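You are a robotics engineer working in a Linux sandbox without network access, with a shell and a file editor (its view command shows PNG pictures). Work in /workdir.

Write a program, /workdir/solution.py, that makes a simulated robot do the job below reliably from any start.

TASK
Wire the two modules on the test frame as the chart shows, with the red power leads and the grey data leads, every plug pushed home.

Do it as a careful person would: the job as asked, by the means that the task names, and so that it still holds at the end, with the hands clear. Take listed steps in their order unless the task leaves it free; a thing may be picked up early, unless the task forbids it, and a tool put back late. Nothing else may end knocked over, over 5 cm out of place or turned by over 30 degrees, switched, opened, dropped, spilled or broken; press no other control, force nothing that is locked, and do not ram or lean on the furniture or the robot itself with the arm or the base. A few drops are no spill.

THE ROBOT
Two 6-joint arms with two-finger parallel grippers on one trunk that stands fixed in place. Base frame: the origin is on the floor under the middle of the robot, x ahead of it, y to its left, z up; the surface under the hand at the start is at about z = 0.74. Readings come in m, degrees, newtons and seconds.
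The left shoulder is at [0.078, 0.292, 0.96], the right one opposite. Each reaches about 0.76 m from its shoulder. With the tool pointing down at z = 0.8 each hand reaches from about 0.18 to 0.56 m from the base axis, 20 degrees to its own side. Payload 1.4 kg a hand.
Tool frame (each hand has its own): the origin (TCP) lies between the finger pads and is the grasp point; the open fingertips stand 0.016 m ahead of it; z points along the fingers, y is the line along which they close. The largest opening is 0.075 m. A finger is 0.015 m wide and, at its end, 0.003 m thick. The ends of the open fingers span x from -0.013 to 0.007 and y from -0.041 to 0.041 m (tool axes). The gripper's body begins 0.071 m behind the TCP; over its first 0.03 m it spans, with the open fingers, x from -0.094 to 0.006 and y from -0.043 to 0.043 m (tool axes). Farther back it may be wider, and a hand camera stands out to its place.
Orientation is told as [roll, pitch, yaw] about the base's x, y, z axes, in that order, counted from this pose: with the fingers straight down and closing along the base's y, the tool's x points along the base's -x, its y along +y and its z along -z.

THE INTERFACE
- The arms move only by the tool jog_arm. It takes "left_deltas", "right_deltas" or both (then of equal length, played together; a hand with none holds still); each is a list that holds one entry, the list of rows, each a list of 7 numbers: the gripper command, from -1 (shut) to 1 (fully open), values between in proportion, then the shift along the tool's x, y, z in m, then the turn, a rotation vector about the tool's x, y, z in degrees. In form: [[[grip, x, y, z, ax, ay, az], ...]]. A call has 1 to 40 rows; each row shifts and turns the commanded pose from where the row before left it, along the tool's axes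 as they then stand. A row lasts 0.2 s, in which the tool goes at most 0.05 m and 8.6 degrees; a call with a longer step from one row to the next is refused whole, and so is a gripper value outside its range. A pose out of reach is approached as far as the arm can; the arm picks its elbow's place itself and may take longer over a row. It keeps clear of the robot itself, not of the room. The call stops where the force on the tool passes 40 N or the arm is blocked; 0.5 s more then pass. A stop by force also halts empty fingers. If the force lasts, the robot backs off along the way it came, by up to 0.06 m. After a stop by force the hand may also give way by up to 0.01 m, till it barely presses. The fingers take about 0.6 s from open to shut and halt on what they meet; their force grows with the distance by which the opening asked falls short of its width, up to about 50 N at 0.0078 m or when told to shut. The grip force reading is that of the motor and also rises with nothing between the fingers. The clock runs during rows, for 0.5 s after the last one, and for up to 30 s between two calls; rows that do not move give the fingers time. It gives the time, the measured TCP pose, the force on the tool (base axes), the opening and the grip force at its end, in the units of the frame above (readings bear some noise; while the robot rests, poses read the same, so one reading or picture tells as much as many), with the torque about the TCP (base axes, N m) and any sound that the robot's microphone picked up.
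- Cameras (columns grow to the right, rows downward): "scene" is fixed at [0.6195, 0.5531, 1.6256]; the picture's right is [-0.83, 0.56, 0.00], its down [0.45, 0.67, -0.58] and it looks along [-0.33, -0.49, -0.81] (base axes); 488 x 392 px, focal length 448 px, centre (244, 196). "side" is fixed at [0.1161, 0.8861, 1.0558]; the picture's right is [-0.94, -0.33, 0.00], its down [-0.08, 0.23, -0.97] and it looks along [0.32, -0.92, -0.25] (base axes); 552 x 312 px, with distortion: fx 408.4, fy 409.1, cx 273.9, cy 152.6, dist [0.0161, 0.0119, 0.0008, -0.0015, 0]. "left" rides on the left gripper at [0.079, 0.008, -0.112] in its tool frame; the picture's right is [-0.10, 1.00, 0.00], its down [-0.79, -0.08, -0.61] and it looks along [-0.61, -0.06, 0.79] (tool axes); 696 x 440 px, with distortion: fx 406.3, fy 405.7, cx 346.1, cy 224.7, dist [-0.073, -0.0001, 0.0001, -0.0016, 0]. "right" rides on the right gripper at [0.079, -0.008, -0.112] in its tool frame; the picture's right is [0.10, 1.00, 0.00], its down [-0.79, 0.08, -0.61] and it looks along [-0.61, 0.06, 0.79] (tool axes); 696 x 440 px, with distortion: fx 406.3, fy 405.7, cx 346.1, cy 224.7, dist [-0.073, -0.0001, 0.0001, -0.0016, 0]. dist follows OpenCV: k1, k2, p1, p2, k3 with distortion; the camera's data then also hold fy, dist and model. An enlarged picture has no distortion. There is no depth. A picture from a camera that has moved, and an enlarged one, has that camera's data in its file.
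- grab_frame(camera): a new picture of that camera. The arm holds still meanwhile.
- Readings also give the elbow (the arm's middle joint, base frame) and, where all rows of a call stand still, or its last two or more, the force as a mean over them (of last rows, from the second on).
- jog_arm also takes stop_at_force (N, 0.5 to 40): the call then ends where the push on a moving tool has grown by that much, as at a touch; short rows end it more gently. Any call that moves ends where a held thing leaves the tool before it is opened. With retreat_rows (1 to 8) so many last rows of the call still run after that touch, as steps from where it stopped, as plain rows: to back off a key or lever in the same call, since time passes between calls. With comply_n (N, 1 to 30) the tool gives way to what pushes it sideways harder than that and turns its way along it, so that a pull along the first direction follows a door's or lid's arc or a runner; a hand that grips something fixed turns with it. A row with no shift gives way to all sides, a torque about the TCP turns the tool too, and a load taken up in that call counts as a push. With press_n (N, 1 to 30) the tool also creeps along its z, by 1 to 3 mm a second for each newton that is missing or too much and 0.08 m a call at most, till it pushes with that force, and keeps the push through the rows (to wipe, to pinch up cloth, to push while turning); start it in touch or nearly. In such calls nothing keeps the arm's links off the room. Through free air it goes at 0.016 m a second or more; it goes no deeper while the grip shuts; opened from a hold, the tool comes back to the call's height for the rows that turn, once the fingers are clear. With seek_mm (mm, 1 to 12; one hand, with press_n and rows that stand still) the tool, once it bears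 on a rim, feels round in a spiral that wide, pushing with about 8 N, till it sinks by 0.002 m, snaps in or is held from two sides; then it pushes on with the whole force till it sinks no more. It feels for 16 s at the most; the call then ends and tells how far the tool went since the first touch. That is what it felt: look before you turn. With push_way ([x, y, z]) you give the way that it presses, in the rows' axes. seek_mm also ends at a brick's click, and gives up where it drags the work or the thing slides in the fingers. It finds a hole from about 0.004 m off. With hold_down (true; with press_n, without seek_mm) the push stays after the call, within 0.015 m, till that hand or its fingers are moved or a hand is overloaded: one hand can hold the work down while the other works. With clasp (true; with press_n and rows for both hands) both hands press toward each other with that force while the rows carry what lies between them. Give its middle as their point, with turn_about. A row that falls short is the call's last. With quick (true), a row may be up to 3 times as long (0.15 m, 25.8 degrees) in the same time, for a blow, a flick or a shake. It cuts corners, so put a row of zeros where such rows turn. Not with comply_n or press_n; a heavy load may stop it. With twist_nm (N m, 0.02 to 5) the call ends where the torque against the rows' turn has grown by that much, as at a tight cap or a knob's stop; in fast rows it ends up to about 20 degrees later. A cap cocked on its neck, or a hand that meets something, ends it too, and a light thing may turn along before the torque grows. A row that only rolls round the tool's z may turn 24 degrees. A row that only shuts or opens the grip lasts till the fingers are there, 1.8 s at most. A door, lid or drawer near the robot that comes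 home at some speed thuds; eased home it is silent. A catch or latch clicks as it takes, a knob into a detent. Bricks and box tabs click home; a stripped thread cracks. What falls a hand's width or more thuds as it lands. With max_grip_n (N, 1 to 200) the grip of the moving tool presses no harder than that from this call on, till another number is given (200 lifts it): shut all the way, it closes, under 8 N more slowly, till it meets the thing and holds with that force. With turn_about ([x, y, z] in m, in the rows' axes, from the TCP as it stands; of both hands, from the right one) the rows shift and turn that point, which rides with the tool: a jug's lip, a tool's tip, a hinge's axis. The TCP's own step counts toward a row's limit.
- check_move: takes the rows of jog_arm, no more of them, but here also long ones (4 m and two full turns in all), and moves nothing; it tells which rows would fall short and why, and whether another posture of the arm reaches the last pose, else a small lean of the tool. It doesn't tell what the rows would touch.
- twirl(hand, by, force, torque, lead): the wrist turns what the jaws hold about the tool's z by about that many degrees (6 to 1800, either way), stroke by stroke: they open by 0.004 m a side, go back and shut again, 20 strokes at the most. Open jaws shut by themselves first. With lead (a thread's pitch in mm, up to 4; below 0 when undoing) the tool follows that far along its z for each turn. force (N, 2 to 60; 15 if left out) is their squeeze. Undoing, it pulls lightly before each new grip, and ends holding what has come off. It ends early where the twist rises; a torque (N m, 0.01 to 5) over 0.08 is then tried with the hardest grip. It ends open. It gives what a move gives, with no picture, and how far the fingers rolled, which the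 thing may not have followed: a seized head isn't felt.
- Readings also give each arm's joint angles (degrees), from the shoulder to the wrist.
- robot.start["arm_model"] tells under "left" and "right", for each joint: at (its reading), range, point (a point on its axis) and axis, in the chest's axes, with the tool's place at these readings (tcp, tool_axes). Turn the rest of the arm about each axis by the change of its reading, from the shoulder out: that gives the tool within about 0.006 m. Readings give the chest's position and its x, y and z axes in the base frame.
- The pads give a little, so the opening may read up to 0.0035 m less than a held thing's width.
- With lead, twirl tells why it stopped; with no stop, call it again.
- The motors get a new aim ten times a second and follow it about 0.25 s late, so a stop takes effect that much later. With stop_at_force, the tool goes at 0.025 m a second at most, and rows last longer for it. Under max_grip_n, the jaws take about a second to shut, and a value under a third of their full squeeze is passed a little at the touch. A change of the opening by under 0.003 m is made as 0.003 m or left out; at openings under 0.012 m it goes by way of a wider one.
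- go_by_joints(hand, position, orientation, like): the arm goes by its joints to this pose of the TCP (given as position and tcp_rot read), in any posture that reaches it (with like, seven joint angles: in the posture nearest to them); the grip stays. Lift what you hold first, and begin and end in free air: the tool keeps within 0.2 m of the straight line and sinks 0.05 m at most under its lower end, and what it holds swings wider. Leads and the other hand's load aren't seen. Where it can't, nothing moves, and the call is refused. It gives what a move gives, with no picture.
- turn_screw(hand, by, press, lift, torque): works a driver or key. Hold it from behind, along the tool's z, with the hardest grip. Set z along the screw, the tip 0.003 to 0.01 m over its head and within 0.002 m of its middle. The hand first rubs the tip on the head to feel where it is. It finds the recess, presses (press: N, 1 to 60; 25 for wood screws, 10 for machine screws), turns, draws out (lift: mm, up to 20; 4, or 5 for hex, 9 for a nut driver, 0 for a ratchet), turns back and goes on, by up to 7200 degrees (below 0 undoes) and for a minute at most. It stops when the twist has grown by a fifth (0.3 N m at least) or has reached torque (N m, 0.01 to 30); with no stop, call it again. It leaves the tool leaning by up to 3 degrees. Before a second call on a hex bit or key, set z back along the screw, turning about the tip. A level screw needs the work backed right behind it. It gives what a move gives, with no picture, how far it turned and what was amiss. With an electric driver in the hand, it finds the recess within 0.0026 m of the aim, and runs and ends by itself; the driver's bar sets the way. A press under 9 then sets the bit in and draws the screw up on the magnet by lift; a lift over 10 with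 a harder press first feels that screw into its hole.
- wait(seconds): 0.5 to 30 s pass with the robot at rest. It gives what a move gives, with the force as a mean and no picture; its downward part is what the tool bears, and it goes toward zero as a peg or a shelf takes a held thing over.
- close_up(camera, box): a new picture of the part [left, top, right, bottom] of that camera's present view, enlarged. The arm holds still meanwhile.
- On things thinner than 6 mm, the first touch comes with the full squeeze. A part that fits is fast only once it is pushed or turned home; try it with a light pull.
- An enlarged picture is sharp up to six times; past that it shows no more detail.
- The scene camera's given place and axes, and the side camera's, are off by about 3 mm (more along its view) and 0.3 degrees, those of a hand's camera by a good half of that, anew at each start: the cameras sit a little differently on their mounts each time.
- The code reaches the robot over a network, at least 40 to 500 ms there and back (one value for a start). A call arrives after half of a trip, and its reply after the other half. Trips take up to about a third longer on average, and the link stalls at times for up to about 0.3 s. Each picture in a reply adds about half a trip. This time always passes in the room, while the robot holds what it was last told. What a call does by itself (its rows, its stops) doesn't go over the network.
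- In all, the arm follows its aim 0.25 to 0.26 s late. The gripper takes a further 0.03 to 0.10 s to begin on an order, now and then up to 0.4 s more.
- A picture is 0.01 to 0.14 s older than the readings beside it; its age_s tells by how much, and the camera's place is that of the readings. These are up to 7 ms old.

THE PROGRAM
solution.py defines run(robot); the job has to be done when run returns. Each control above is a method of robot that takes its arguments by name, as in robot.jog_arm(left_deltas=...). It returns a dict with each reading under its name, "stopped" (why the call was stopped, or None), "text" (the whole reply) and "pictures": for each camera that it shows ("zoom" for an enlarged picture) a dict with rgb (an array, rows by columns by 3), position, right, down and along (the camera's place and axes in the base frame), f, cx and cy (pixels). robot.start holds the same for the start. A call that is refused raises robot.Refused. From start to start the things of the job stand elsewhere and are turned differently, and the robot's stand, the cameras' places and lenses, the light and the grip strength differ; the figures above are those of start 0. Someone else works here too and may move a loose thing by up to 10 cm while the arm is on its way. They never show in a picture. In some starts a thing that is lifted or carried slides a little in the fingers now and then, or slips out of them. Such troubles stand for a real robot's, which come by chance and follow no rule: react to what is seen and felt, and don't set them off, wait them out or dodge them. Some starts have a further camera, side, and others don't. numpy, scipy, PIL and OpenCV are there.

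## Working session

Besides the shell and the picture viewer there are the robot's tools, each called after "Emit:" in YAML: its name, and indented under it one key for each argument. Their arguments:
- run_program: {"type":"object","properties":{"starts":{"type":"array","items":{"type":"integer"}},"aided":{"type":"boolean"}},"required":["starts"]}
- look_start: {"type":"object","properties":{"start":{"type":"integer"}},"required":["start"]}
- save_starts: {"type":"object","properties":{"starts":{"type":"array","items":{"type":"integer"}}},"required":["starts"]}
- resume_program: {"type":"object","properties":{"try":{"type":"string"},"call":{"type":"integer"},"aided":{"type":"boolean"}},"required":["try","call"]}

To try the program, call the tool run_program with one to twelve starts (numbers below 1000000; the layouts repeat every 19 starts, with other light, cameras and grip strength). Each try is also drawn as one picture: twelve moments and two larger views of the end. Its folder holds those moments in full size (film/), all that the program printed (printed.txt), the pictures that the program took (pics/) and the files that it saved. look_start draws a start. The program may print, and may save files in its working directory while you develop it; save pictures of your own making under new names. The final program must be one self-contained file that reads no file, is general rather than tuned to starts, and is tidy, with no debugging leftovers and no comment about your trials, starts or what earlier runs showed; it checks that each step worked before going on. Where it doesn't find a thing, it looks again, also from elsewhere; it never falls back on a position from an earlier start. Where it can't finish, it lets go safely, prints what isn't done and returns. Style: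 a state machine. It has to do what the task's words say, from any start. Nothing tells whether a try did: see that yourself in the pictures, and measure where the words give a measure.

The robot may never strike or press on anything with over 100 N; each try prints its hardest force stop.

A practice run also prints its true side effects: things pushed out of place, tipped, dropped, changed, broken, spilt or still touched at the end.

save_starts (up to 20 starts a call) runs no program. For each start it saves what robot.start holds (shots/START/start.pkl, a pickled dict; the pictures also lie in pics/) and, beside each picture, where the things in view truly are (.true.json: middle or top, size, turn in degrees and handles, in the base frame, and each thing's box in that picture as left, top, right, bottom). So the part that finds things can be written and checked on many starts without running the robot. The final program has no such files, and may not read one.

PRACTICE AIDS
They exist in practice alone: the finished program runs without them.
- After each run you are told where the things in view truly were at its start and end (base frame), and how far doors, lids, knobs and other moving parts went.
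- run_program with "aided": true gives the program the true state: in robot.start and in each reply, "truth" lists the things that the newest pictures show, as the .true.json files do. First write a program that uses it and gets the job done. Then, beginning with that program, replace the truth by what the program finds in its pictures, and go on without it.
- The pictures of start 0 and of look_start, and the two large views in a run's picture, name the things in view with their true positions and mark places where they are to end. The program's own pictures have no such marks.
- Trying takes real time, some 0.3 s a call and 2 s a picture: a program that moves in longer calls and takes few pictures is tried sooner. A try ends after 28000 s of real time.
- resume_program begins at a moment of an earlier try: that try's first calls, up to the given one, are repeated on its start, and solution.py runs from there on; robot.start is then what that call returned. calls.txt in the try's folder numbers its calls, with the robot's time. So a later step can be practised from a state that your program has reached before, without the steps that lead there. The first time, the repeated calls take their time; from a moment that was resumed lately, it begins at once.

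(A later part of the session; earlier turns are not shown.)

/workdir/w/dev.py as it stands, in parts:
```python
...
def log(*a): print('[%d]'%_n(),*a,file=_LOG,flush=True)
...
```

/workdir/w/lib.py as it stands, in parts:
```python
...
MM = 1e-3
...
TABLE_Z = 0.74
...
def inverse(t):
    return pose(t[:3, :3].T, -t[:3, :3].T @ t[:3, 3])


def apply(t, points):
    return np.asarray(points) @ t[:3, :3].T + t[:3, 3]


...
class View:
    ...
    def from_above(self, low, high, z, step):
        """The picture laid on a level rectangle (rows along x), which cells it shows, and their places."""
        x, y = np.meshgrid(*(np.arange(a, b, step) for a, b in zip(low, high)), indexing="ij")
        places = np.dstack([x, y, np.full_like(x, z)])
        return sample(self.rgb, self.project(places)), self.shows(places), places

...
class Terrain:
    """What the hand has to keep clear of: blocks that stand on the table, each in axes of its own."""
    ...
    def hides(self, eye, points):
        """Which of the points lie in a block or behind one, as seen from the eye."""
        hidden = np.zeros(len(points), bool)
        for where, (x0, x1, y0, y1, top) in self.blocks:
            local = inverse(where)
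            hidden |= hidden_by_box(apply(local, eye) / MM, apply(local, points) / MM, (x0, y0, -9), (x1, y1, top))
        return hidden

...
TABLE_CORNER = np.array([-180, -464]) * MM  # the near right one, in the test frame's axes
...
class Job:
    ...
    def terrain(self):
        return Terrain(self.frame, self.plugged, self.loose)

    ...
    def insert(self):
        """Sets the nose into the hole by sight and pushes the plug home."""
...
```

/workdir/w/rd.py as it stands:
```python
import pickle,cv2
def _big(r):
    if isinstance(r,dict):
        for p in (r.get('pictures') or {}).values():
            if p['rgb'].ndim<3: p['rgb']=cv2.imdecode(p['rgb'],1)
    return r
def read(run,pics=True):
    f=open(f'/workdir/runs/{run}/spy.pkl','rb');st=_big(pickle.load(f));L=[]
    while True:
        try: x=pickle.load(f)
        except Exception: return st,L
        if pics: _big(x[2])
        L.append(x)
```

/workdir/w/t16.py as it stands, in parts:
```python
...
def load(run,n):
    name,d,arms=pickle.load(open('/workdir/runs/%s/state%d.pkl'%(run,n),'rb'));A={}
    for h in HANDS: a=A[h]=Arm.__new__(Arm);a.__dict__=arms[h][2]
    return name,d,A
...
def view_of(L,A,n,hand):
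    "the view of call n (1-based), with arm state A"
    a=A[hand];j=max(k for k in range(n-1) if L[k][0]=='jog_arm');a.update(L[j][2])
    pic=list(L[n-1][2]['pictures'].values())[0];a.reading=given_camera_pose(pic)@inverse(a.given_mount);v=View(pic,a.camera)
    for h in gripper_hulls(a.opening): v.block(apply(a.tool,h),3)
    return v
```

```bash
cd /workdir && sed -n 330,610p src/90_job.py; cat w/dev.py w/b w/s
```

```text
        place, heading = place_of(self.plug), attitude(self.plug)[0]
        tool = viewpoint(arm, terrain, place, np.clip(wrapped(heading - np.pi), -60 * DEG, 60 * DEG))
        if tool is None:
            raise Setback("no view of the plug")
        arm.grip = 1.0
        self.travel(tool, 0.05)
        view = self.rig.look(arm, cube(place, 32))
        fit = fit_lying(view, shape, place, heading + np.arange(-24, 25, 12) * DEG)
        if fit is not None and fit.support < 0.8:
            fit = max(fit, fit_lying(view, shape, place, ALL_HEADINGS) or fit, key=merit)
        if fit is None or fit.support < 0.6:
            raise Setback("the plug isn't where it was seen")
        self.plug = fit.pose
        self.grasp = plan_grasp(arm, terrain, self.plug, self.kind)
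        return self.take if self.grasp else self.slide

    def slide(self):
        """Slides a hemmed-in plug out into the open under the shut fingertips."""
        rig, arm = self.rig, self.arm
        self.slides += 1
        tether = [place_of(seat(self.frame, socket, 0)) for socket in self.used]
        plan = plan_slide(arm, self.terrain, self.plug, self.kind, tether) if self.slides <= 3 else None
        if plan is None:
            raise Setback("no clear grasp of the plug")
        tool, way = plan
        arm.grip = -1.0
        self.travel(shift(0, 0, 0.012) @ tool, 0.01, 0.02)
        self.check(rig.move(arm, shift(0, 0, 0.004) @ tool, stride=0.004))
        self.check(rig.move(arm, tool, stride=0.004))
        down = (arm.tool[:3, :3].T @ -Z).tolist()
        self.check(rig.jog(arm, [STILL] * 3, press_n=1.5, push_way=down))
        start = place_of(arm.tool)
        for _ in range(3):
            rest = (start + way - place_of(arm.tool)) * (1, 1, 0)
            if np.linalg.norm(rest) > 6 * MM:
                self.check(rig.move(arm, pose(place=rest) @ arm.tool, stride=0.005, press_n=1.5, push_way=down))
        self.plug = pose(place=(place_of(arm.tool) - start) * (1, 1, 0)) @ self.plug
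        self.check(rig.move(arm, shift(0, 0, 0.02) @ arm.tool, stride=0.005))
        return self.inspect

    def take(self):
        """Looks again from just above, closes the fingers on the plug and lifts it."""
        rig, arm, grasp = self.rig, self.arm, self.grasp
        arm.grip = float(grasp.opening / 0.0375 - 1)
        self.travel(shift(0, 0, 0.022) @ grasp.tool, 0.005, 0.02)
        view = rig.look(arm, cube(place_of(self.plug), 26))
        tries = [self.plug @ pose(turn(X * angle * DEG)) for angle in (-4, 0, 4)]
        outline = SHAPES[self.kind, False].outline
        fit = fit_plug(view, outline, tries, 6, level_spread(self.plug, 3, 5, 5, 0.5), self.plug)
        hidden = self.terrain.hides(view.eye, cube(place_of(self.plug) + 7 * MM * Z, 6)).mean()
        if hidden < 0.5 and fit is not None and fit.support > 0.55:
            self.plug = fit.pose
        elif not hidden:
            raise Setback("the plug isn't where it was seen")
        grasp = plan_grasp(arm, self.terrain, self.plug, self.kind)
        if grasp is None or grasp.shape is not self.grasp.shape:
            grasp = Grasp(self.plug, self.kind, self.grasp.quarter, self.grasp.lean, self.grasp.depth)
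        self.grasp = grasp
        self.check(rig.move(arm, shift(0, 0, 0.016) @ grasp.tool, shift(0, 0, 0.003) @ grasp.tool, stride=0.006))
        rig.move(arm, grasp.tool, stride=0.003, stop_at_force=10)
        rig.set_opening(arm, 0, max_grip_n=200)
        self.shape = grasp.shape
        self.check_hold()
        self.held, self.play = inverse(arm.tool) @ grasp.plug, PLAY["taken"]
        self.check(rig.move(arm, shift(0, 0, 0.025) @ arm.tool))
        self.sight_held()
        if not self.used and may_be_tangled(self.plug, self.loose):
            self.loose = strangers(self.plug, self.loose)
            return self.lay_out
        return self.assign

    def assign(self):
        """Picks the socket for the plug in the hand.

        A lead's first plug goes to a socket on the hand's own side, so that the other one isn't dragged up to
        the test frame. Where the hand doesn't reach the chart's socket, the plug waits in a spare one.
        """
        sockets = self.missing[::-1] if self.used else self.missing
        sockets += [socket for socket in SPARES[self.kind] if socket not in self.plugged]
        if not self.used:
            sockets.sort(key=lambda socket: SOCKETS[socket][1][1] * SIDE[self.arm.hand] < 60)
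        for self.socket in sockets:
            self.least_lean, self.yaw = self.best_seat(self.arm, self.socket, self.shape.edgewise)
            if self.least_lean <= 32 * DEG:
                return self.pivot if self.leans_too_far() else self.present
        raise Setback("the hand reaches no socket for its plug")

    def pivot(self):
        """Turns the lightly held plug in the fingers, by its nose against the side of a box."""
        rig, arm = self.rig, self.arm
        self.pivots += 1
        plan = plan_pivot(arm, self.terrain, self.frame, self.shape, self.held, max(self.least_lean, 16 * DEG) + 2 * DEG)
        if plan is None or self.pivots > 3:
            raise Setback("the plug can't be turned in the hand")
        free, resting, turned = plan
        self.travel(shift(0, 0, 0.04) @ free[0], 0.012, 0.02)
        self.check_hold()
        self.sight_frame()
        self.check(rig.move(arm, shift(0, 0, 0.006) @ free[0], stride=0.006))
        self.loosen(PIVOT_GRIP)
        self.check(rig.move(arm, free[0], stride=0.003))
        arm.command = arm.reading
        for tool in free[1:] + [tool @ shift(3 * MM, 0, -0.5 * MM) for tool in resting + resting[-1:]]:
            self.check(rig.move(arm, tool, stride=0.003, swing=2 * DEG))
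        away = 0.003 * self.frame[:3, 0]
        self.check(rig.follow(arm, [arm.command, pose(place=away) @ arm.reading], 0.01, 5 * DEG))
        self.loosen(200)
        self.held, self.play = turned, PLAY["turned"]
        self.check(rig.move(arm, pose(place=away + 0.004 * Z) @ arm.tool, pose(place=away + 0.045 * Z) @ arm.tool))
        return self.present

    def present(self):
        """Brings the plug over its socket, and checks how it stands in the fingers."""
        self.presented += 1
        if self.presented > 4:
            raise Setback("the plug doesn't go in")
        self.check_hold()
        tool = seat(self.frame, self.socket, self.yaw) @ inverse(self.held)
        back = unit(tool[:3, 0] * (1, 1, 0))
        hovers = [pose(place=(back * away + Z * up) * MM) @ tool for away, up in ((10, 40), (22, 20), (0, 26))]
        self.travel(hovers[0], 0.012, 0.02)
        self.sight_frame()
        self.sight_held(*hovers[1:])
        return self.pivot if self.leans_too_far() else self.feel

    def feel(self):
        """Sets the nose on the rim beside the hole, which tells how far from the camera it is."""
        self.home, self.snaps = seat(self.frame, self.socket, self.yaw) @ NOSE_TIP, self.rig.heard.count("snap")
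        self.nose_to((6 * MM, 0), 5 * MM)
        if abs(self.push(TOUCH, 0) - RIM) < 5 * MM:
            self.settle_on_rim()
            return self.insert
        self.play = PLAY["slipped"]
        self.check(self.rig.move(self.arm, shift(0, 0, 0.012) @ self.arm.tool, stride=0.004))
        return self.present

    def insert(self):
        """Sets the nose into the hole by sight and pushes the plug home."""
        rims = []
        for _ in range(5):
            self.hover(likeliest_hole(rims))
            for force, sunk in ((TRIAL_PUSH, 0.6 * MM), (FIRM_PUSH, 1.2 * MM), (HARD_PUSH, 2 * MM), (HARD_PUSH, 0)):
                height = self.push(force)
                if self.snapped:
                    return self.release
                if height > RIM - sunk:
                    break
            if abs(height - RIM) > 2 * MM:
                break
            if height > RIM + 0.4 * MM:
                self.settle_on_rim()
            rims.append(self.miss[3:])
        self.check(self.rig.move(self.arm, shift(0, 0, 0.012) @ self.arm.tool, stride=0.003))
        return self.present

    def release(self):
        """Lets go of the seated plug and draws back from it, going aside where its cable holds the hand."""
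        rig, arm = self.rig, self.arm
        self.plugged[self.socket], self.held, self.surveys = self.lead, None, 0
        rig.set_opening(arm, self.shape.width + 16 * MM)
        back = unit(arm.tool[:3, 0] * (1, 1, 0))
        low = pose(place=0.035 * (back + Z)) @ arm.tool
        self.check(rig.move(arm, pose(place=0.01 * (back + Z)) @ arm.tool, low))
        away = np.sign(sum(SOCKETS[self.socket][1][1] - SOCKETS[socket][1][1] for socket in self.used) or 1) * Y
        for aside in (0 * Y, 0.09 * away, 0.09 * back, -0.09 * away):
            if aside.any():
                rig.move(arm, shift(0, 0, 0.02) @ low, pose(place=aside + 0.02 * Z) @ low, stop_at_force=25)
            if not rig.move(arm, pose(place=aside + 0.02 * back + 0.11 * Z) @ low, stride=0.005, stop_at_force=20):
                break
        return self.choose

    def grip(self):
        """Closes the fingers on the plug in the source socket, with the hand that best reaches where it has to go."""
        rig, sockets = self.rig, {self.source, self.socket or self.source}
        leans = {hand: max(self.best_seat(arm, socket, False)[0] for socket in sockets) for hand, arm in rig.arms.items()}
        arm = rig.arms[min(leans, key=lambda hand: leans[hand] - SOCKETS[self.source][1][1] * MM * SIDE[hand] / 4)]
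        self.take_over(arm)
        self.least_lean, self.shape, self.yaw = leans[arm.hand], SHAPES[self.kind, False], 0
        home = seat(self.frame, self.source, 0)
        tool = home @ inverse(upright_grip(max(self.least_lean + 3 * DEG, 20 * DEG)))
        arm.grip = float((self.shape.width + 16 * MM) / 0.0375 - 1)
        self.travel(shift(-0.03, 0, 0.012) @ tool, 0.06)
        self.sight_frame()
        self.check(rig.move(arm, shift(0, 0, 0.002) @ tool, stride=0.006))
        self.check(rig.move(arm, tool))
        rig.set_opening(arm, 0, max_grip_n=200)
        if arm.opening < 8 * MM:
            del self.plugged[self.source]
        self.check_hold()
        self.in_socket = inverse(arm.tool) @ home
        return self.press_again if self.socket == self.source else self.unplug

    def press_again(self):
        """Pushes home a plug that has been pulled at."""
        self.pressed_again.append(self.socket)
        self.rig.press(self.arm, place_of(self.in_socket @ NOSE_TIP), 0, FIRM_PUSH)
        return self.release

    def unplug(self):
        """Pulls the gripped plug out of its socket."""
        rig, arm = self.rig, self.arm
        start, pops = arm.tool, rig.heard.count("pop")
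        rig.move(arm, shift(0, 0, 0.03) @ start, stride=0.003)
        self.check_hold()
        if gap(start, arm.tool)[0] < 15 * MM and rig.heard.count("pop") == pops:
            raise Setback("the plug doesn't come out")
        self.pops += rig.heard.count("pop") > pops
        self.held, self.play = self.in_socket, PLAY["unplugged"]
        del self.plugged[self.source]
        return self.present if self.socket else self.lay_out

    def lay_out(self):
        """Lifts the held plug till its lead hangs free, and lays the other end down on the open table."""
        rig, arm = self.rig, self.arm
        x, y = open_spot(self.frame, SIDE[arm.hand], self.loose)
        path = [(np.clip(arm.tool[0, 3], 0.28, 0.4), arm.tool[1, 3], 0.42), (x, y, 0.42), (x, y, 0.26), (x + 0.15, y, 0.12)]
        path = [pose(tool_axes(0, -30, 0), place + TABLE_Z * Z) for place in path]
        self.check(rig.move(arm, shift(0, 0, 0.06) @ arm.tool))
        self.check(rig.sweep(arm, *path[:2], stride=0.015))
        rig.robot.wait(seconds=3)
        self.check(rig.sweep(arm, *path[2:], stride=0.01))
        return self.assign

    def verify(self):
        """Looks whether every plug that was pushed in is still home."""
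        for socket in sorted(self.plugged, key=lambda socket: SOCKETS[socket][1][1] * SIDE[self.arm.hand] < 0):
            x, y, _ = np.array(SOCKETS[socket][1]) * MM
            self.take_over(self.rig.arms["left" if y > 0 else "right"])
            self.arm.grip = -1.0
            for aside in (0.05, -0.05):
                self.travel(self.frame @ pose(tool_axes(0, -10, 0), (x - 0.09, y + aside * np.sign(y), 0.2)), 0.1, 0.04)
                height = self.sight_seated(socket)
                if height is not None and height < 1.3 * MM:
                    break
            else:
                if self.pressed_again.count(socket) < (1 if height is None else 2):
                    self.lead, self.source, self.socket = self.plugged[socket], socket, socket
                    return self.grip
        self.pops, self.verified = self.rig.heard.count("pop"), not self.open_leads
        return self.choose

    def recover(self):
        """Gets the hand clear after a setback."""
        rig, arm = self.rig, self.arm
        self.loosen(200)
        if self.held is not None and arm.opening > 8 * MM:
            rig.move(arm, shift(0, 0, 0.03) @ arm.tool)
            return self.lay_down
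        self.held = None
        if arm.opening > 3 * MM:
            rig.set_opening(arm, arm.opening + 12 * MM)
        rig.move(arm, shift(0, 0, max(0.0, min(0.05, 0.95 - arm.tool[2, 3]))) @ arm.tool)
        return self.choose

    def lay_down(self):
        """Lays the plug in the hand on a free part of the table, its nose toward the robot."""
        rig, arm = self.rig, self.arm
        tool = free_place(arm, self.terrain, self.frame, self.shape, self.held, self.used, self.loose)
        self.travel(shift(0, 0, 0.01) @ tool, 0.03)
        rig.move(arm, tool, stride=0.003, stop_at_force=8)
        self.held = None
        rig.set_opening(arm, arm.opening + 16 * MM)
        self.check(rig.move(arm, shift(-0.02, 0, 0.05) @ arm.tool))
        return self.choose

    def finish(self):
        """Takes the hand away from the work."""
        if self.frame is not None:
            self.travel(resting_pose(self.arm, self.frame[1, 3]), 0.12, 0.04)


def run(robot):
    Job(robot).run()


# ---- development wrappers
import time as _t, sys as _sys, traceback as _tb
_LOG=open('log.txt','w');_SUM=open('sum.txt','w');_J=[None]
def _n(): return _J[0].rig.robot.n
def log(*a): print('[%d]'%_n(),*a,file=_LOG,flush=True)
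def note(s): print(s,end=' ',file=_SUM,flush=True)
def _wrap(name,after):
    f=globals()[name]
    def g(*a,**k):
        t=_t.process_time();r=f(*a,**k);after(r,_t.process_time()-t,*a,**k);return r
    globals()[name]=g
def _fr(p): return apply(inverse(_J[0].frame),p)*1e3
def _near(p):
    T=[t for t in _J[0].rig.robot.truth if 'plug' in t['name']]
    if not T: return ''
    t=min(T,key=lambda t:np.linalg.norm(np.array(t['centre'])-p));d=(np.array(t['centre'])-p)*1e3
    return 'true %s%s yaw %.0f tilt %.0f'%(t['name'][0],d,wrapped((t['yaw']-90)*DEG)/DEG,t.get('tilt',0)) if np.linalg.norm(d)<40 else 'FALSE'
def _a_frame(f,t,v,F,d):
    if f is None: log('  frame none');dots(v,name='%03d'%_n());return
    log('  frame',sv(step_between(F,f.pose)),'%.2f %d %.1fs'%(f.support,f.amount,t));dots(v,f,name='%03d'%_n(),text='frame %.2f'%f.support)
def _a_plug(f,t,v,shape,C,*a,**k):
    if f is None: log('  plug none');dots(v,name='%03d'%_n());return
    log('  plug',_fr(f.pose[:3,3]),np.array(attitude(f.pose))/DEG,'%.2f %d %.1fs'%(f.support,f.amount,t),_near(f.pose[:3,3]));dots(v,f,name='%03d'%_n(),text='plug %.2f'%f.support)
def _a_held(f,t,v,shape,tool,*a):
    if f is not None:
        H=inverse(tool)@f.pose;log('  held lean %.1f'%(lean_of(H)/DEG),H[:3,3]*1e3,'open %.1f'%(_J[0].arm.opening*1e3))
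        dots(v,f,name='%03d'%_n(),text='held %.2f lean %.0f'%(f.support,lean_of(H)/DEG))
def _a_grasp(g,t,*a): len(a)>4 or log('  grasp',g and (g.quarter,g.lean,g.depth,round(g.roll/DEG)),'%.1fs'%t)
def _a_spots(r,t,v,*a):
    log('  spots',_fr(r)[:,:2].round().astype(int).tolist() if len(r) else [],'%.1fs'%t)
_wrap('fit_frame',_a_frame);_wrap('fit_plug',_a_plug);_wrap('fit_held',_a_held);_wrap('plan_grasp',_a_grasp);_wrap('plug_spots',_a_spots)
_wrap('plan_slide',lambda r,t,*a:log('  slide',r and (r[1]*1e3,Rotation.from_matrix(r[0][:3,:3]@np.diag([-1,1,-1.])).as_euler('xyz',degrees=True)),'%.1fs'%t))
_wrap('fit_fingers',lambda f,t,v,arm:(log('  fingers',sv(step_between(arm.camera@inverse(arm.given_mount),f.pose)),'%.2f'%f.support),dots(v,f,name='%03d'%_n())))
def _method(cls,name,before=None,after=None):
    f=getattr(cls,name)
    def g(s,*a,**k):
        if before: before(s,*a,**k)
        try: r=f(s,*a,**k)
        except (Setback,s.rig.robot.Refused if cls is Job else Setback) as e:
            if name in STATES and e is not s.__dict__.get('_e'): s._e=e;log('SETBACK',e);note('!!%d:%s!!'%(_n(),str(e)[:70]));s._fails=getattr(s,'_fails',0)+1;_snapshot(s)
            raise
        if after: after(s,r,*a,**k)
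        return r
    g.__name__=name;setattr(cls,name,g)
STATES=[n for n in list(Job.__dict__)[list(Job.__dict__).index('locate'):] if not n.startswith('_')]
SKIP=3
def _enter(name):
    def f(s):
        log(name,s.arm and s.arm.hand,getattr(s,'socket',''))
        if name in('survey','grip','verify'): note('\n%d %s'%(_n(),name[0].upper()))
        elif name in('pivot','present','lay_down','finish','slide','lay_out','press_again'): note('%s%d'%({'pivot':'pv','present':'pr'}.get(name,name),_n()))
        elif name=='release': note('OK:%s'%s.socket)
        if name not in('locate','assign','take','release'):
            d={k:v for k,v in s.__dict__.items() if k not in('rig','locate','_e')};_pk.dump((name,_plain(d),_plain(s.rig.arms)),open('state%d.pkl'%_n(),'wb'))
    return f
def _plain(o):
    if isinstance(o,Arm): return('Arm',o.hand,o.__dict__)
    if isinstance(o,Shape): return('Shape',o.kind,o.edgewise)
    if isinstance(o,Grasp): return None
    if isinstance(o,dict): return{k:_plain(v) for k,v in o.items()}
    return o
for _k in STATES: _method(Job,_k,_enter(_k))
def _true_height(s,socket):
    h=seat(s.frame,socket,0)[:3,3];T=[t for t in s.rig.robot.truth if 'plug' in t['name']]
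    if not T: return ''
    t=min(T,key=lambda t:np.linalg.norm(np.array(t['centre'])-h));return '%.0f'%(t['centre'][2]*1e3-SOCKETS[socket][1][2]-753)
_method(Job,'sight_socket',after=lambda s,r:log('  miss',sv(s.miss),s.arm.force,'true h',_true_height(s,s.socket)))
_method(Job,'push',before=lambda s,f,*a:f==TRIAL_PUSH and note('(%.1f,%.1f)'%tuple(s.miss[3:5]*1e3)),after=lambda s,r,f,*a:note('%s%.1f|%s'%({3:'f',12:'t%.1f,%.1f,'%tuple(s.miss[3:5]*1e3),30:'F',38:'H'}[f],r*1e3,_true_height(s,s.socket))))
_method(Job,'sight_seated',after=lambda s,r,k:(note('%s=%s|%s'%(k,None if r is None else '%.1f'%(r*1e3),_true_height(s,k))),log('  seated',k,r)))
_wrap('fit_seated',lambda f,t,v,k,h:(log('  seated fit',sv(step_between(h,f.pose)),'%.2f'%f.support),dots(v,f,name='%03d'%_n(),text='seated %.2f'%f.support)))
_method(Job,'sight_held',after=lambda s,r,*a:note('H%.0f(%.0f,%.0f)'%(lean_of(s.held)/DEG,s.held[0,3]*1e3,s.held[2,3]*1e3)))
_method(Job,'inspect',after=lambda s,r:note('%s(%.0f,%.0f,h%.0f,t%.0f,r%.0f)q%dl%d'%(s.kind[0],*_fr(s.plug[:3,3])[:2],wrapped(attitude(s.plug)[0]-np.pi)/DEG,attitude(s.plug)[1]/DEG,attitude(s.plug)[2]/DEG,*((s.grasp.quarter,s.grasp.lean) if s.grasp else (9,99)))))
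_method(Job,'survey',after=lambda s,r:(log('  pick',_fr(s.plug[:3,3]),'others',[_fr(p[:3,3])[:2].round().tolist() for p in s.loose]),_snapshot(s) if SNAP else 0))
def _a_jog(s,r,arm,steps,**k):
    h=s.robot.last.get('heard')
    if r or h or np.abs(arm.force).max()>10: log('  jog',k or '',arm.force,'%.1f'%(arm.opening*1e3),h or '',(r or '')[:150])
    if h: note('*' if h=='snap' else '<%s>'%h)
    if r and k.get('stop_at_force',0)>15: note('<held %d>'%_n())
_method(Rig,'jog',after=_a_jog)
SNAP=True
def _snapshot(s,r=None):
    if s.frame is None: return
    v=View(s.rig.robot.start['pictures']['scene']);v=View(s.rig.picture('scene',v.box_round(apply(s.frame,box_corners(-120,200,-330,330,0,60)))));dots(v,name='%03ds'%_n())
RESUME=None
def run(robot):
    try:
        if RESUME is None: j=_J[0]=Job(Spy(robot));j.run()
        else:
            import os;k=os.getcwd().split('_start')[1].split('/')[0];name,n=RESUME;n=n[int(k)] if isinstance(n,dict) else n
            folder='/workdir/runs/%s_start%s/'%(name,k)
            name,d,arms=_pk.load(open(folder+'state%d.pkl'%n,'rb'));j=_J[0]=Job.__new__(Job);r=j.rig=Rig.__new__(Rig);r.robot=Spy(robot);r.robot.n=n;r.heard='';r.arms={}
            r.robot.start=_pk.load(open(folder+'spy.pkl','rb'))
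            for p in r.robot.start['pictures'].values(): p['rgb']=cv2.imdecode(p['rgb'],1)
            r.robot.f=open('spy.pkl','wb');_pk.dump(_small(r.robot.start),r.robot.f)
            for h in HANDS: a=r.arms[h]=Arm.__new__(Arm);a.__dict__=arms[h][2]
            for k,v in d.items(): setattr(j,k,r.arms[v[1]] if isinstance(v,tuple) and v[:1]==('Arm',) else SHAPES[v[1:]] if isinstance(v,tuple) and v[:1]==('Shape',) else v)
            j._fails=0;j.pops=j.snaps=0;j.locate=getattr(j,globals().get('BEGIN') or name);j.run()
    except SystemError as e: note('LIMIT');_J[0].rig.robot.made=-9
    except Exception: log(_tb.format_exc());note('CRASH');print(_tb.format_exc()[-600:])
    note('END%d'%_n());_J[0].rig.robot.made=-9;_snapshot(_J[0])
#!/bin/bash
# b [run call] : builds the development version, resumed from a saved state if given (run = '043')
cd /workdir; w/build.sh w/spy.py w/dev.py $EXTRA
if [ -n "$1" ]; then echo "RESUME=('$1',$2)" >> solution.py; fi
#!/bin/bash
# s RUN [starts...] : summaries, with insertions shortened unless FULL=1
cd /workdir; r=$1; shift; for d in $(if [ $# -gt 0 ]; then for k in $@; do echo runs/${r}_start$k; done; else ls -d runs/${r}_start*; fi); do echo "== ${d#runs/} $(cat $d/sum.txt)"; done | python3 -c "
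import sys,re,os
last=None
for l in sys.stdin:
    if not os.environ.get('FULL'):
        l=re.sub(r'\(-?[\d.]+,-?[\d.]+\) (\* )?t-?[\d.]+,-?[\d.]+,',r'\1t',l);l=re.sub(r'\|-?\d*','',l);l=re.sub(r' f[789]\.\d','',l)
    l=l.replace('the plug ','').replace('stopped in row','row');print(l.rstrip()[:420])"
```

```bash
cd /workdir && w/s 051 58 60 62 64 72
```

```text
== 051_start58
32 S d(-109,-107,h-5,t4,r-1)q0l15 H80(9,13) lay_out55 pv61 pr80 H17(-3,18) t6.6 * F-0.2 OK:green OUT
112 S d(50,-313,h54,t1,r0)q0l30 H65(3,17) pv132 pr148 H24(-6,19) t6.1 * F-0.5 OK:X
176 G <pop> pr183 H20(-4,14) f6.6 t2.6 * F-0.3 OK:blue IN
209 S p(13,210,h28,t-3,r-0)q0l30 H56(5,18) lay_out225 pv230 pr245 H18(-3,21) t4.1 * F-0.3 OK:A
269 S p(54,252,h-20,t-3,r10)q0l25 H60(10,20) pv284 pr299 H24(1,25) t7.7 t7.6 t4.1 * F-0.2 OK:green 5 V
349 G <pop> pr355 H19(-2,12) t5.5 * F-0.1 OK:C
381 S p(38,211,h-86,t8,r-0)q9l99 slide388 !!396:isn't where it was seen!!
400 S p(40,211,h-85,t12,r-0)q9l99 slide407 !!415:isn't where it was seen!!
419 S p(17,203,h-79,t4,r-0)q9l99 slide426 !!434:isn't where it was seen!!
438 S p(40,212,h-85,t12,r-0)q9l99 slide445 !!453:isn't where it was seen!!
457 S p(15,203,h-79,t7,r0)q9l99 slide464 !!472:isn't where it was seen!!
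476 S p(40,210,h-86,t12,r-0)q9l99 slide483 !!491:isn't where it was seen!!
495 S p(15,203,h-78,t5,r-0)q9l99 slide502 !!510:isn't where it was seen!!
514 S p(40,211,h-85,t12,r-0)q9l99 slide521 !!529:isn't where it was seen!!
533 S p(14,203,h-77,t4,r-0)q9l99 slide540 !!548:isn't where it was seen!!
552 S p(41,211,h-85,t10,r-0)q9l99 slide559 !!567:isn't where it was seen!!
571 S p(14,203,h-77,t4,r-0)q9l99 slide578 p(5,214,h-69,t4,r-0)q9l99 slide587 !!595:isn't where it was seen!!
599 S p(5,214,h-70,t9,r0)q9l99 slide606 !!614:isn't where it was seen!!
618 S p(5,215,h-70,t10,r0)q9l99 slide625 !!633:isn't where it was seen!!
637 S p(4,214,h-69,t8,r-180)q9l99 slide644 !!652:isn't where it was seen!!
656 S p(4,214,h-69,t8,r1)q9l99 slide663 !!671:isn't where it was seen!!
675 S p(4,214,h-69,t8,r-180)q9l99 slide682 !!690:isn't where it was seen!!
694 S p(37,219,h-82,t15,r-0)q9l99 slide701 !!709:isn't where it was seen!! finish713 END714
== 051_start60
32 S d(17,-235,h1,t2,r-0)q0l35 H60(4,17) pv48 pr64 H23(-5,18) * t1.2 OK:green OUT
85 S d(33,-258,h18,t5,r-180)q2l35 H60(4,17) pv100 pr114 H31(-1,19) t6.4 * F-0.2 OK:blue IN
142 S p(-106,311,h-8,t1,r-0)q0l35 H56(3,18) pv173 pr188 H15(-4,21) t6.3 * F-0.3 OK:A
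214 S p(-14,275,h-41,t1,r0)q0l25 H67(6,18) pv244 pr259 H23(-2,21) t4.4 * F-0.5 OK:green 5 V
283 G <pop> pr289 H18(-3,12) t7.4 t6.2 * F-0.4 OK:C
326 S !!360:no loose power plug is to be seen!!
363 S !!399:no loose power plug is to be seen!!
402 S !!437:no loose power plug is to be seen!!
440 S !!475:no loose power plug is to be seen!!
478 S !!514:no loose power plug is to be seen!!
517 S !!553:no loose power plug is to be seen!!
556 S !!591:no loose power plug is to be seen!!
594 S !!630:no loose power plug is to be seen!!
633 S !!669:no loose power plug is to be seen!!
672 S !!708:no loose power plug is to be seen!!
711 S !!746:no loose power plug is to be seen!!
749 S !!785:no loose power plug is to be seen!!
788 S !!824:no loose power plug is to be seen!!
827 S !!862:no loose power plug is to be seen!!
865 S !!901:no loose power plug is to be seen!!
904 S !!938:no loose power plug is to be seen!!
941 S !!976:no loose power plug is to be seen!! finish979 END980
== 051_start62
32 S d(-107,-204,h-8,t4,r-1)q0l35 H66(6,17) pv55 pr71 H20(-5,17) t4.5 * F-0.3 OK:green OUT
101 S d(24,-211,h1,t5,r-0)q0l20 H70(6,14) pv124 pr139 H29(-1,19) t6.3 F6.2 H6.2 t5.9 F6.0 H4.8 * H-1.9 OK:blue IN
195 S p(-112,185,h-0,t0,r0)q0l10 H83(10,13) pv217 pr236 H16(-3,22) t3.9 * F0.3 OK:A
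262 S p(-35,207,h-12,t8,r15)q0l30 H60(4,17) pv277 pr292 H31(-4,23) t4.0 * F-0.4 OK:green 5 V
316 G <pop> pr322 H18(-2,11) t4.4 * F-0.3 OK:C
350 S p(16,320,h-32,t-2,r-0)q0l30 H56(5,17) pv364 pr379 H19(-3,20) t4.4 * F-0.2 OK:blue 5 V
405 S p(80,267,h-44,t-0,r0)q0l5 H85(9,12) pv418 pr437 H11(-3,21) t1.7 * F-0.3 OK:A
461 S d(-112,-334,h-20,t6,r-2)q0l40 H62(4,17) pv484 pr500 H15(-5,18) * t1.5 OK:Y
523 S d(26,-243,h48,t21,r2)q0l35 H61(6,17) pv536 pr551 H16(-3,17) t5.4 F3.9 H2.7 H1.6 pr579 H22(-6,20) f5.9 t4.6 * F-0.1 OK:green IN
603 V green OUT=0.4 green 5 V=0.1 Y=None Y=None
611 G press_again616 OK:Y
621 V green OUT=0.5 green 5 V=0.1 Y=0.8 green IN=0.3 blue IN=0.7 C=0.4 blue 5 V=0.4 A=0.6 finish638 END639
== 051_start64
32 S d(-44,-215,h5,t1,r1)q0l15 H75(8,14) pv50 pr68 H18(-5,17) t6.3 * F-0.3 OK:green OUT
94 S d(23,-230,h8,t1,r0)q0l10 H83(7,13) pv111 !!111:can't be turned in the hand!! lay_down114
118 S d(-28,-246,h2,t1,r0)q0l25 H65(5,15) pv135 pr151 H23(-5,16) t4.0 * F-0.0 OK:blue IN
177 S p(-83,221,h13,t2,r-0)q0l35 H56(4,17) pv199 pr214 H17(-5,22) t7.3 t4.4 * F-0.5 OK:A
255 S p(-36,233,h-20,t-2,r18)q0l25 H61(5,19) pv270 pr286 H16(-4,22) t4.2 * F-0.7 OK:C
312 G <pop> pr319 H19(-3,12) t5.6 * F-0.1 OK:green 5 V
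345 G <pop> pr352 H18(-3,12) t3.6 * F-0.5 OK:C
384 S p(-15,355,h-19,t-3,r-0)q0l30 H55(4,17) pv398 pr413 H17(-4,20) t4.4 * F-0.4 OK:blue 5 V
443 S p(72,256,h-40,t-1,r2)q0l5 H70(7,17) pv456 pr473 H17(-3,22) t7.4 t7.3 t7.4 t7.4 t7.7 pr556 H22(-3,22) t6.4 * F-0.2 OK:A
584 S d(-126,-267,h-17,t-2,r-3)q9l99 slide594 d(-120,-257,h-21,t12,r49)q0l35 !!607:isn't held by its faces!!
610 S d(-138,-308,h-18,t1,r-1)q9l99 slide623 !!623:no clear grasp of the plug!!
627 S d(-129,-272,h-19,t4,r-1)q9l99 slide641 d(-121,-264,h-20,t4,r-2)q0l35 H60(4,17) pv656 pr672 H19(-5,18) t2.5 * F-0.1 OK:Y
696 S d(-27,-249,h29,t2,r1)q0l25 H66(7,15) pv709 pr726 H20(-6,20) f5.9 t6.4 * F-0.3 OK:green IN
756 V green OUT=0.4 green 5 V=0.3 Y=1.8 Y=1.8
764 G press_again769 OK:Y
774 V green OUT=0.2 green 5 V=0.3 Y=1.6 Y=1.6
782 G press_again787 OK:Y
792 V green OUT=0.4 green 5 V=0.3 Y=1.5 Y=1.2 green IN=0.1 blue IN=0.7 C=0.7 blue 5 V=0.1 A=0.3 finish811 END812
== 051_start72
32 S d(-107,-179,h30,t1,r0)q0l15 H73(8,17) pv51 pr68 H27(-4,18) t4.5 * F-0.4 OK:green OUT
96 S d(13,-185,h58,t6,r180)q9l99 slide104 d(13,-208,h64,t5,r0)q0l0 H92(10,10) pv120 pr141 H18(-4,18) t6.8 * F-0.4 OK:X
165 G <pop> pr172 H18(-4,11) t4.3 * F-0.2 OK:blue IN
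196 S p(-41,220,h-25,t-3,r0)q0l5 H85(9,12) lay_out216 pv221 pr240 H12(-3,20) t2.9 * F-0.1 OK:A
268 S p(-40,336,h-39,t-3,r11)q0l25 H60(6,21) pv286 pr300 H41(2,23) t6.4 * F-0.5 OK:green 5 V
326 G <pop> pr332 H17(-3,12) t1.7 * F-0.6 OK:C
356 S p(-118,191,h8,t-3,r0)q0l10 H77(9,14) pv372 pr390 H19(-3,21) t4.8 * F-0.2 OK:blue 5 V
416 S p(12,184,h-26,t-1,r0)q9l99 slide422 !!431:isn't where it was seen!!
435 S p(18,193,h-30,t-3,r0)q9l99 slide441 !!449:isn't where it was seen!!
453 S p(22,200,h-32,t-2,r0)q0l-10 H100(10,9) pv466 pr488 H12(-3,21) t6.2 * F-0.2 OK:A
518 S d(-21,-309,h17,t1,r1)q0l30 H67(6,17) pv533 pr549 H21(-5,19) t6.4 * F-0.1 OK:Y
575 S d(1,-314,h52,t1,r0)q0l35 H59(6,18) pv588 pr602 H33(2,18) t7.2 * F1.7 OK:green IN
628 V green OUT=-0.1 green 5 V=0.1 Y=1.1 green IN=1.4 green IN=1.3
638 G press_again643 OK:green IN
648 V green OUT=0.1 green 5 V=0.1 Y=1.3 green IN=0.5 blue IN=0.4 C=0.4 blue 5 V=0.2 A=0.6 finish665 END666
```

```bash
cd /workdir && grep -n "" runs/051_start60/log.txt | sed -n '/\[32[0-9]\]/,/\[36[0-9]\]/p' | head -60; nproc; free -g
```

```text
269:[320]   frame [ 0.1  0.  -0.1 -0.4 -0.3 -0.5] 0.84 66 0.2s
270:[320]   miss [ 0.  -0.4  0.  -1.4  0.6 -6.2] [ 2.2 -1.9  7.4] true h 7
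271:[321]   jog  [-1.1  0.1 27.8] 19.0 snap 
272:[322]   jog  [-1.4  0.5 22. ] 19.0  
273:[323]   frame [ 0.2  0.3 -0.  -1.   0.9 -2.3] 0.76 46 0.3s
274:[323]   miss [-0.4 -0.6  0.1 -1.5  0.8  0.4] [-1.4  0.5 22. ] true h 0
275:[323] release left C
276:[324]   jog  [ 0.3  1.8 10.4] 35.9  
277:[326] choose left C
278:[326] survey left C
279:[328]   frame [-0.1 -0.  -0.1  0.  -0.5  0.5] 0.83 171 0.2s
280:[328]   spots [] 0.5s
281:[330]   frame [-0.  -0.   0.2  0.6  0.3  0.1] 0.79 62 0.1s
282:[330]   spots [[78, 470], [-35, 225], [-106, 182], [-23, 450]] 0.3s
283:[331]   plug [ 70.4 464.3  -1.9] [90.6  1.  46.1] 0.01 1 0.7s FALSE
284:[331]   plug [ 61.6 453.   11.5] [90.6  1.  46.1] 0.00 0 0.1s FALSE
285:[332]   plug [-49.6 214.2  -1.6] [-171.5   11.2   89.2] 0.35 33 0.7s FALSE
286:[332]   plug [-53.5 214.   11. ] [-171.9   15.2   94.3] 0.31 30 0.1s FALSE
287:[333]   plug [-110.4  194.7    7.2] [-173.6    2.2   90.1] 0.42 46 0.7s true p[-31.2   2.6  -1.2] yaw -174 tilt 90
288:[333]   plug [-110.4  195.1   10.1] [-173.6    1.4   87.3] 0.30 24 0.1s true p[-31.2   2.2  -4.1] yaw -174 tilt 90
289:[335]   frame [ 0.   0.1 -0.  -0.8  0.1 -0.6] 0.85 143 0.2s
290:[335]   spots [[99, 470], [-106, 185], [-40, 195], [40, 280]] 0.4s
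291:[336]   plug [107.  481.8  17.7] [71.4 -2.8 43.1] 0.11 11 0.8s FALSE
292:[336]   plug [112.4 481.9  11.3] [70.  -4.6 41.1] 0.09 8 0.1s FALSE
293:[337]   plug [-110.   191.5   -1.1] [-174.1    2.8   -0.1] 0.35 37 0.5s true p[-31.6   5.9   7.1] yaw -174 tilt 90
294:[337]   plug [-110.7  195.2    6.8] [-174.1    3.     0.7] 0.33 35 0.1s true p[-30.8   2.2  -0.8] yaw -174 tilt 90
295:[338]   plug [-32.7 182.2  12.9] [-11.2  -1.7  44.7] 0.23 28 0.8s FALSE
296:[338]   plug [-31.4 181.8  12.3] [-12.1  -1.4  48.5] 0.23 28 0.1s FALSE
297:[340]   frame [-0.  -0.1  0.1  1.4  0.  -0. ] 0.88 117 0.2s
298:[340]   spots [] 0.5s
299:[343]   frame [ 0.   0.   0.1 -0.6  0.4  0.1] 0.83 184 0.2s
300:[343]   spots [[215, 223], [169, 188], [218, 181], [72, -403], [-75, 27], [220, 118]] 0.4s
301:[344]   plug [214.1 218.7   2.7] [112.1  -2.8 128.3] 0.33 33 0.7s FALSE
302:[344]   plug [205.5 205.8  12.1] [110.2  -1.4 127.8] 0.32 32 0.1s FALSE
303:[345]   plug [166.1 184.2  -5.7] [-89.    0.7  -1.1] 0.53 56 0.7s FALSE
304:[345]   plug [156.8 170.2   6.6] [-88.1   2.5  -0.2] 0.53 56 0.1s FALSE
305:[346]   plug [215.  180.8  -3.6] [-73.9   0.1 133.6] 0.53 56 0.7s FALSE
306:[346]   plug [201.  161.5  11.2] [-76.2  -3.  134.6] 0.52 53 0.1s FALSE
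307:[348]   frame [ 0.1  0.1  0.1 -1.4  0.9  0.1] 0.81 66 0.2s
308:[348]   spots [[-72, 117], [64, 177], [-39, -221], [66, -402], [-113, 101], [74, -351]] 0.3s
309:[349]   plug [-65.2 118.8   4.1] [-80.9   8.3 105.7] 0.42 36 0.7s FALSE
310:[349]   plug [-68.5 111.4  13.8] [-79.4  -4.6 103.4] 0.42 32 0.1s FALSE
311:[350]   plug [ 76.  173.9   3.9] [60.7  4.3 90.2] 0.45 45 0.7s FALSE
312:[350]   plug [ 71.8 166.6   9.7] [60.7  4.4 91.2] 0.39 39 0.1s FALSE
313:[351]   plug [ -41.8 -231.3    5.2] [-79.2 -12.5   4.2] 0.13 15 1.0s FALSE
314:[351]   plug [ -42.7 -229.5    9.8] [-81.5 -12.5   5.3] 0.09 9 0.2s FALSE
315:[353]   frame [-0.1  0.1  0.1 -1.9  0.2 -0.8] 0.83 133 0.2s
316:[353]   spots [[-76, -35], [220, 133]] 0.4s
317:[354]   plug [-71.9 -33.    9.8] [-87.3   9.3   8.7] 0.31 23 0.6s FALSE
318:[354]   plug [-71.2 -32.5   9.6] [-87.3   9.3  16.3] 0.31 24 0.1s FALSE
319:[355]   plug [218.9 130.3  -6.7] [-60.7  -0.1 139.2] 0.63 68 0.7s FALSE
320:[355]   plug [200.5 104.7  10.5] [-66.1  -3.1 136.7] 0.66 69 0.1s FALSE
321:[357]   frame [-0.   0.1 -0.1  0.2 -0.3 -0.5] 0.84 118 0.3s
322:[357]   spots [[217, 110], [71, -405], [4, -207], [218, 32]] 0.4s
323:[358]   plug [210.6 113.   -3. ] [112.8   0.3 135.7] 0.53 61 0.7s FALSE
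324:[358]   plug [201.2  95.5  11.7] [113.   -0.1 138.7] 0.42 47 0.1s FALSE
325:[359]   plug [  77.9 -410.3   19. ] [-167.6    3.7   91.5] 0.33 36 1.0s true d[-24.1 -16.5 -13. ] yaw -169 tilt 90
326:[359]   plug [  80.7 -414.6   11.1] [-166.3    4.6   98.1] 0.36 38 0.1s true d[-26.8 -12.2  -5.1] yaw -169 tilt 90
327:[360]   plug [  11.7 -194.8   13. ] [ 77.9 -10.4 137.8] 0.15 16 0.9s FALSE
2
               total        used        free      shared  buff/cache   available
Mem:               3           0           2           0           0           3
Swap:              0           0           0
```

```bash
cd /workdir && ls runs/051_start60 | head -20; ls runs/051_start60/v33*; w/m 3 0.6 runs/051_start60/v328.jpg runs/051_start60/v330.jpg runs/051_start60/v335.jpg runs/051_start60/v333.jpg runs/051_start60/v337.jpg runs/051_start60/v360s.jpg; python3 - <<'E'
import json
for t in json.load(open('/workdir/shots/3/pics/000_scene.true.json')) if False else []: print(t)
E
ls shots/3 shots/3/pics
```

```text
calls.txt
film
film.png
log.txt
pics
printed.txt
solution.py
spy.pkl
state100.pkl
state114.pkl
state121.pkl
state125.pkl
state142.pkl
state164.pkl
state173.pkl
state188.pkl
state195.pkl
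state199.pkl
state214.pkl
state235.pkl
runs/051_start60/v330.jpg
runs/051_start60/v331.jpg
runs/051_start60/v332.jpg
runs/051_start60/v333.jpg
runs/051_start60/v335.jpg
runs/051_start60/v336.jpg
runs/051_start60/v337.jpg
runs/051_start60/v338.jpg
shots/3:
pics
start.pkl

shots/3/pics:
000_left.json
000_left.png
000_left.true.json
000_right.json
000_right.png
000_right.true.json
000_scene.json
000_scene.png
000_scene.true.json
000_side.json
000_side.png
000_side.true.json
```

View /workdir/w/a.png

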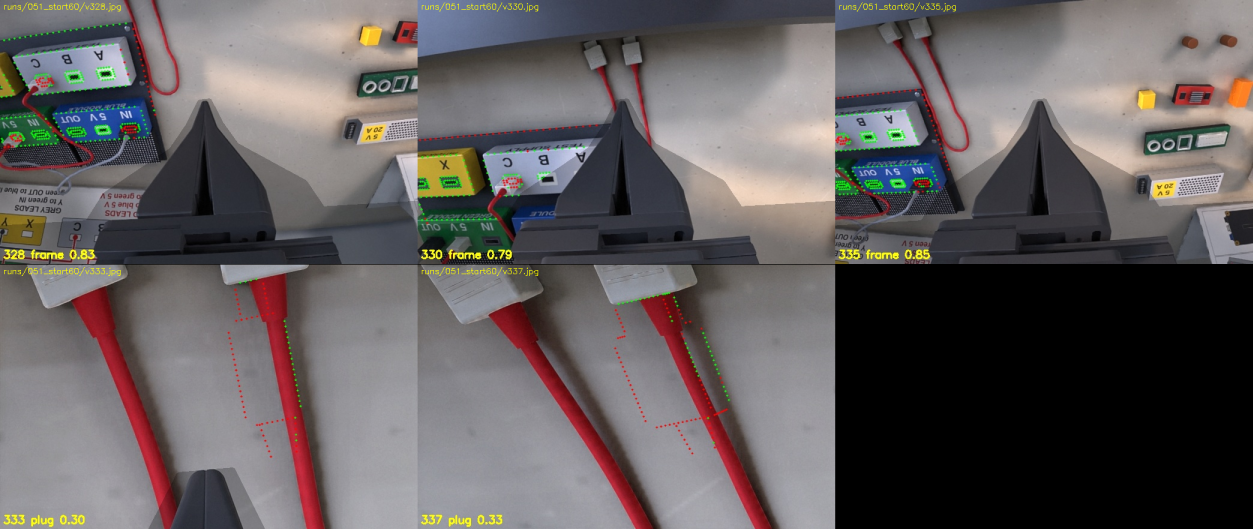

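```bash
cd /workdir && cat w/t16.py | head -60; cat w/spy.py
```

```text
import sys,pickle;sys.path.insert(0,'/workdir/w')
from lib import *
from rd import read
np.set_printoptions(precision=1,suppress=True,linewidth=200)
def load(run,n):
    name,d,arms=pickle.load(open('/workdir/runs/%s/state%d.pkl'%(run,n),'rb'));A={}
    for h in HANDS: a=A[h]=Arm.__new__(Arm);a.__dict__=arms[h][2]
    return name,d,A
def rpy(t): return Rotation.from_matrix(t[:3,:3]@np.diag([-1,1,-1.])).as_euler('xyz',degrees=True)
if __name__=='__main__':
    st,L=read('043_start13',False)
    _,d,A=load('043_start13',45);a=A['right']
    print(a.limits.T/DEG, a.errors[:12]/DEG, sv if 0 else '')
    for i in (41,43,45,48,49):
        j=max(k for k in range(i) if L[k][0]=='jog_arm');a.update(L[j][2]);P=a.reading
        print(i+1,'from',P[:3,3]*1e3,rpy(P))
        for row in L[i][1]['right_deltas'][0]:
            P=P@from_step(np.r_[np.array(row[4:])*DEG,row[1:4]]);q,m=a.solve(P,a.joints);print('   ',P[:3,3]*1e3,rpy(P),q/DEG,m/DEG)
            if i>44: pass
        if i==45: break
def view_of(L,A,n,hand):
    "the view of call n (1-based), with arm state A"
    a=A[hand];j=max(k for k in range(n-1) if L[k][0]=='jog_arm');a.update(L[j][2])
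    pic=list(L[n-1][2]['pictures'].values())[0];a.reading=given_camera_pose(pic)@inverse(a.given_mount);v=View(pic,a.camera)
    for h in gripper_hulls(a.opening): v.block(apply(a.tool,h),3)
    return v

import pickle as _pk
np.set_printoptions(precision=1,suppress=True,linewidth=200)
cv2.setNumThreads(1)
LIMIT=1300
def _small(rep):
    if not isinstance(rep,dict) or not rep.get('pictures'): return rep
    return {**rep,'pictures':{k:{**p,'rgb':cv2.imencode('.jpg',np.asarray(p['rgb'],np.uint8),[1,96,cv2.IMWRITE_JPEG_SAMPLING_FACTOR,cv2.IMWRITE_JPEG_SAMPLING_FACTOR_444])[1]} for k,p in rep['pictures'].items()}}
class Spy:
    def __init__(s,robot):
        s.r=robot;s.start=robot.start;s.Refused=robot.Refused;s.f=open('spy.pkl','wb');_pk.dump(_small(s.start),s.f);s.n=0;s.last={};s.truth=[]
    def __getattr__(s,name):
        def call(**k):
            s.n+=1;s.made=s.__dict__.get('made',0)+1
            if s.made>LIMIT: raise SystemError('call limit')
            try: rep=getattr(s.r,name)(**k)
            except s.Refused as e:
                _pk.dump((name,k,str(e)),s.f);s.f.flush();raise
            if rep.get('pictures'): s.truth=rep.get('truth') or []
            _pk.dump((name,k,_small(rep)),s.f);s.f.flush();s.last=rep;return rep
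        return call
_N=[0]
def dots(v,*fs,name=None,gain=None,text=''):
    gain=gain or min(3,150/max(20,np.percentile(v.rgb,70)))
    im=np.clip(v.rgb[:,:,::-1]*gain*(1-.25*v.blocked[...,None]),0,255).astype(np.uint8).copy()
    for f in fs:
      if f is not None and f.amount:
        for p,a in zip(v.project(apply(f.pose,f.points[:,:3])),f.agrees): cv2.circle(im,tuple(map(int,np.clip((p-.5)*8,-9e4,9e4))),9,(0,255,0) if a else (0,0,255),-1,cv2.LINE_AA,3)
    cv2.putText(im,f'{name} {text}',(5,im.shape[0]-10),0,.6,(0,255,255),2)
    if name: cv2.imwrite(f'v{name}.jpg',im)
    return im
def sv(step): return step*np.r_[[1/DEG]*3,[1e3]*3]
```

```bash
cd /workdir && cat > w/t60.py <<'E'
import sys;sys.path.insert(0,'/workdir/w')
from t16 import *
st,L=read('051_start60',True)
_,d,A=load('051_start60',326)
ims=[]
for n in (330,335):
    view=view_of(L,A,n,'left');frame=d['frame'];terrain=Terrain(frame,d['plugged']);kind='power'
    colours, usable, places = view.from_above((0.12, -0.6), (0.64, 0.6), TABLE_Z + 7 * MM, 1.5 * MM)
    u0=usable.copy()
    usable &= (apply(inverse(frame), places)[..., :2] > TABLE_CORNER).all(-1)
    usable[usable] = ~terrain.hides(view.eye, places[usable] - 3 * MM * Z)
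    print(view.eye)
    level = np.log(colours + 8)
    mark = level[..., 2] if kind == "power" else -level.mean(2)
    mark = np.where(usable, mark - np.median(mark[usable]), 0)
    ground = (cv2.medianBlur(np.clip(128 + 80 * mark, 0, 255).astype(np.uint8), 41) - 128.0) / 80
    contrast = cv2.GaussianBlur(((mark - ground) * usable).astype(np.float32), (0, 0), 1)
    im=np.clip(colours[...,::-1]*1.5*(0.5+.5*usable[...,None]),0,255)
    c=np.clip(128+contrast*400,0,255)[...,None]*np.ones(3)
    ims.append(np.hstack([im[:200,430:730],c[:200,430:730]]))
cv2.imwrite('/workdir/w/a.png',cv2.resize(np.vstack(ims).astype(np.uint8),None,fx=2,fy=2))
E
python3 w/t60.py
```

```text
[0.2 0.2 1.1]
[0.2 0.4 1.1]
```

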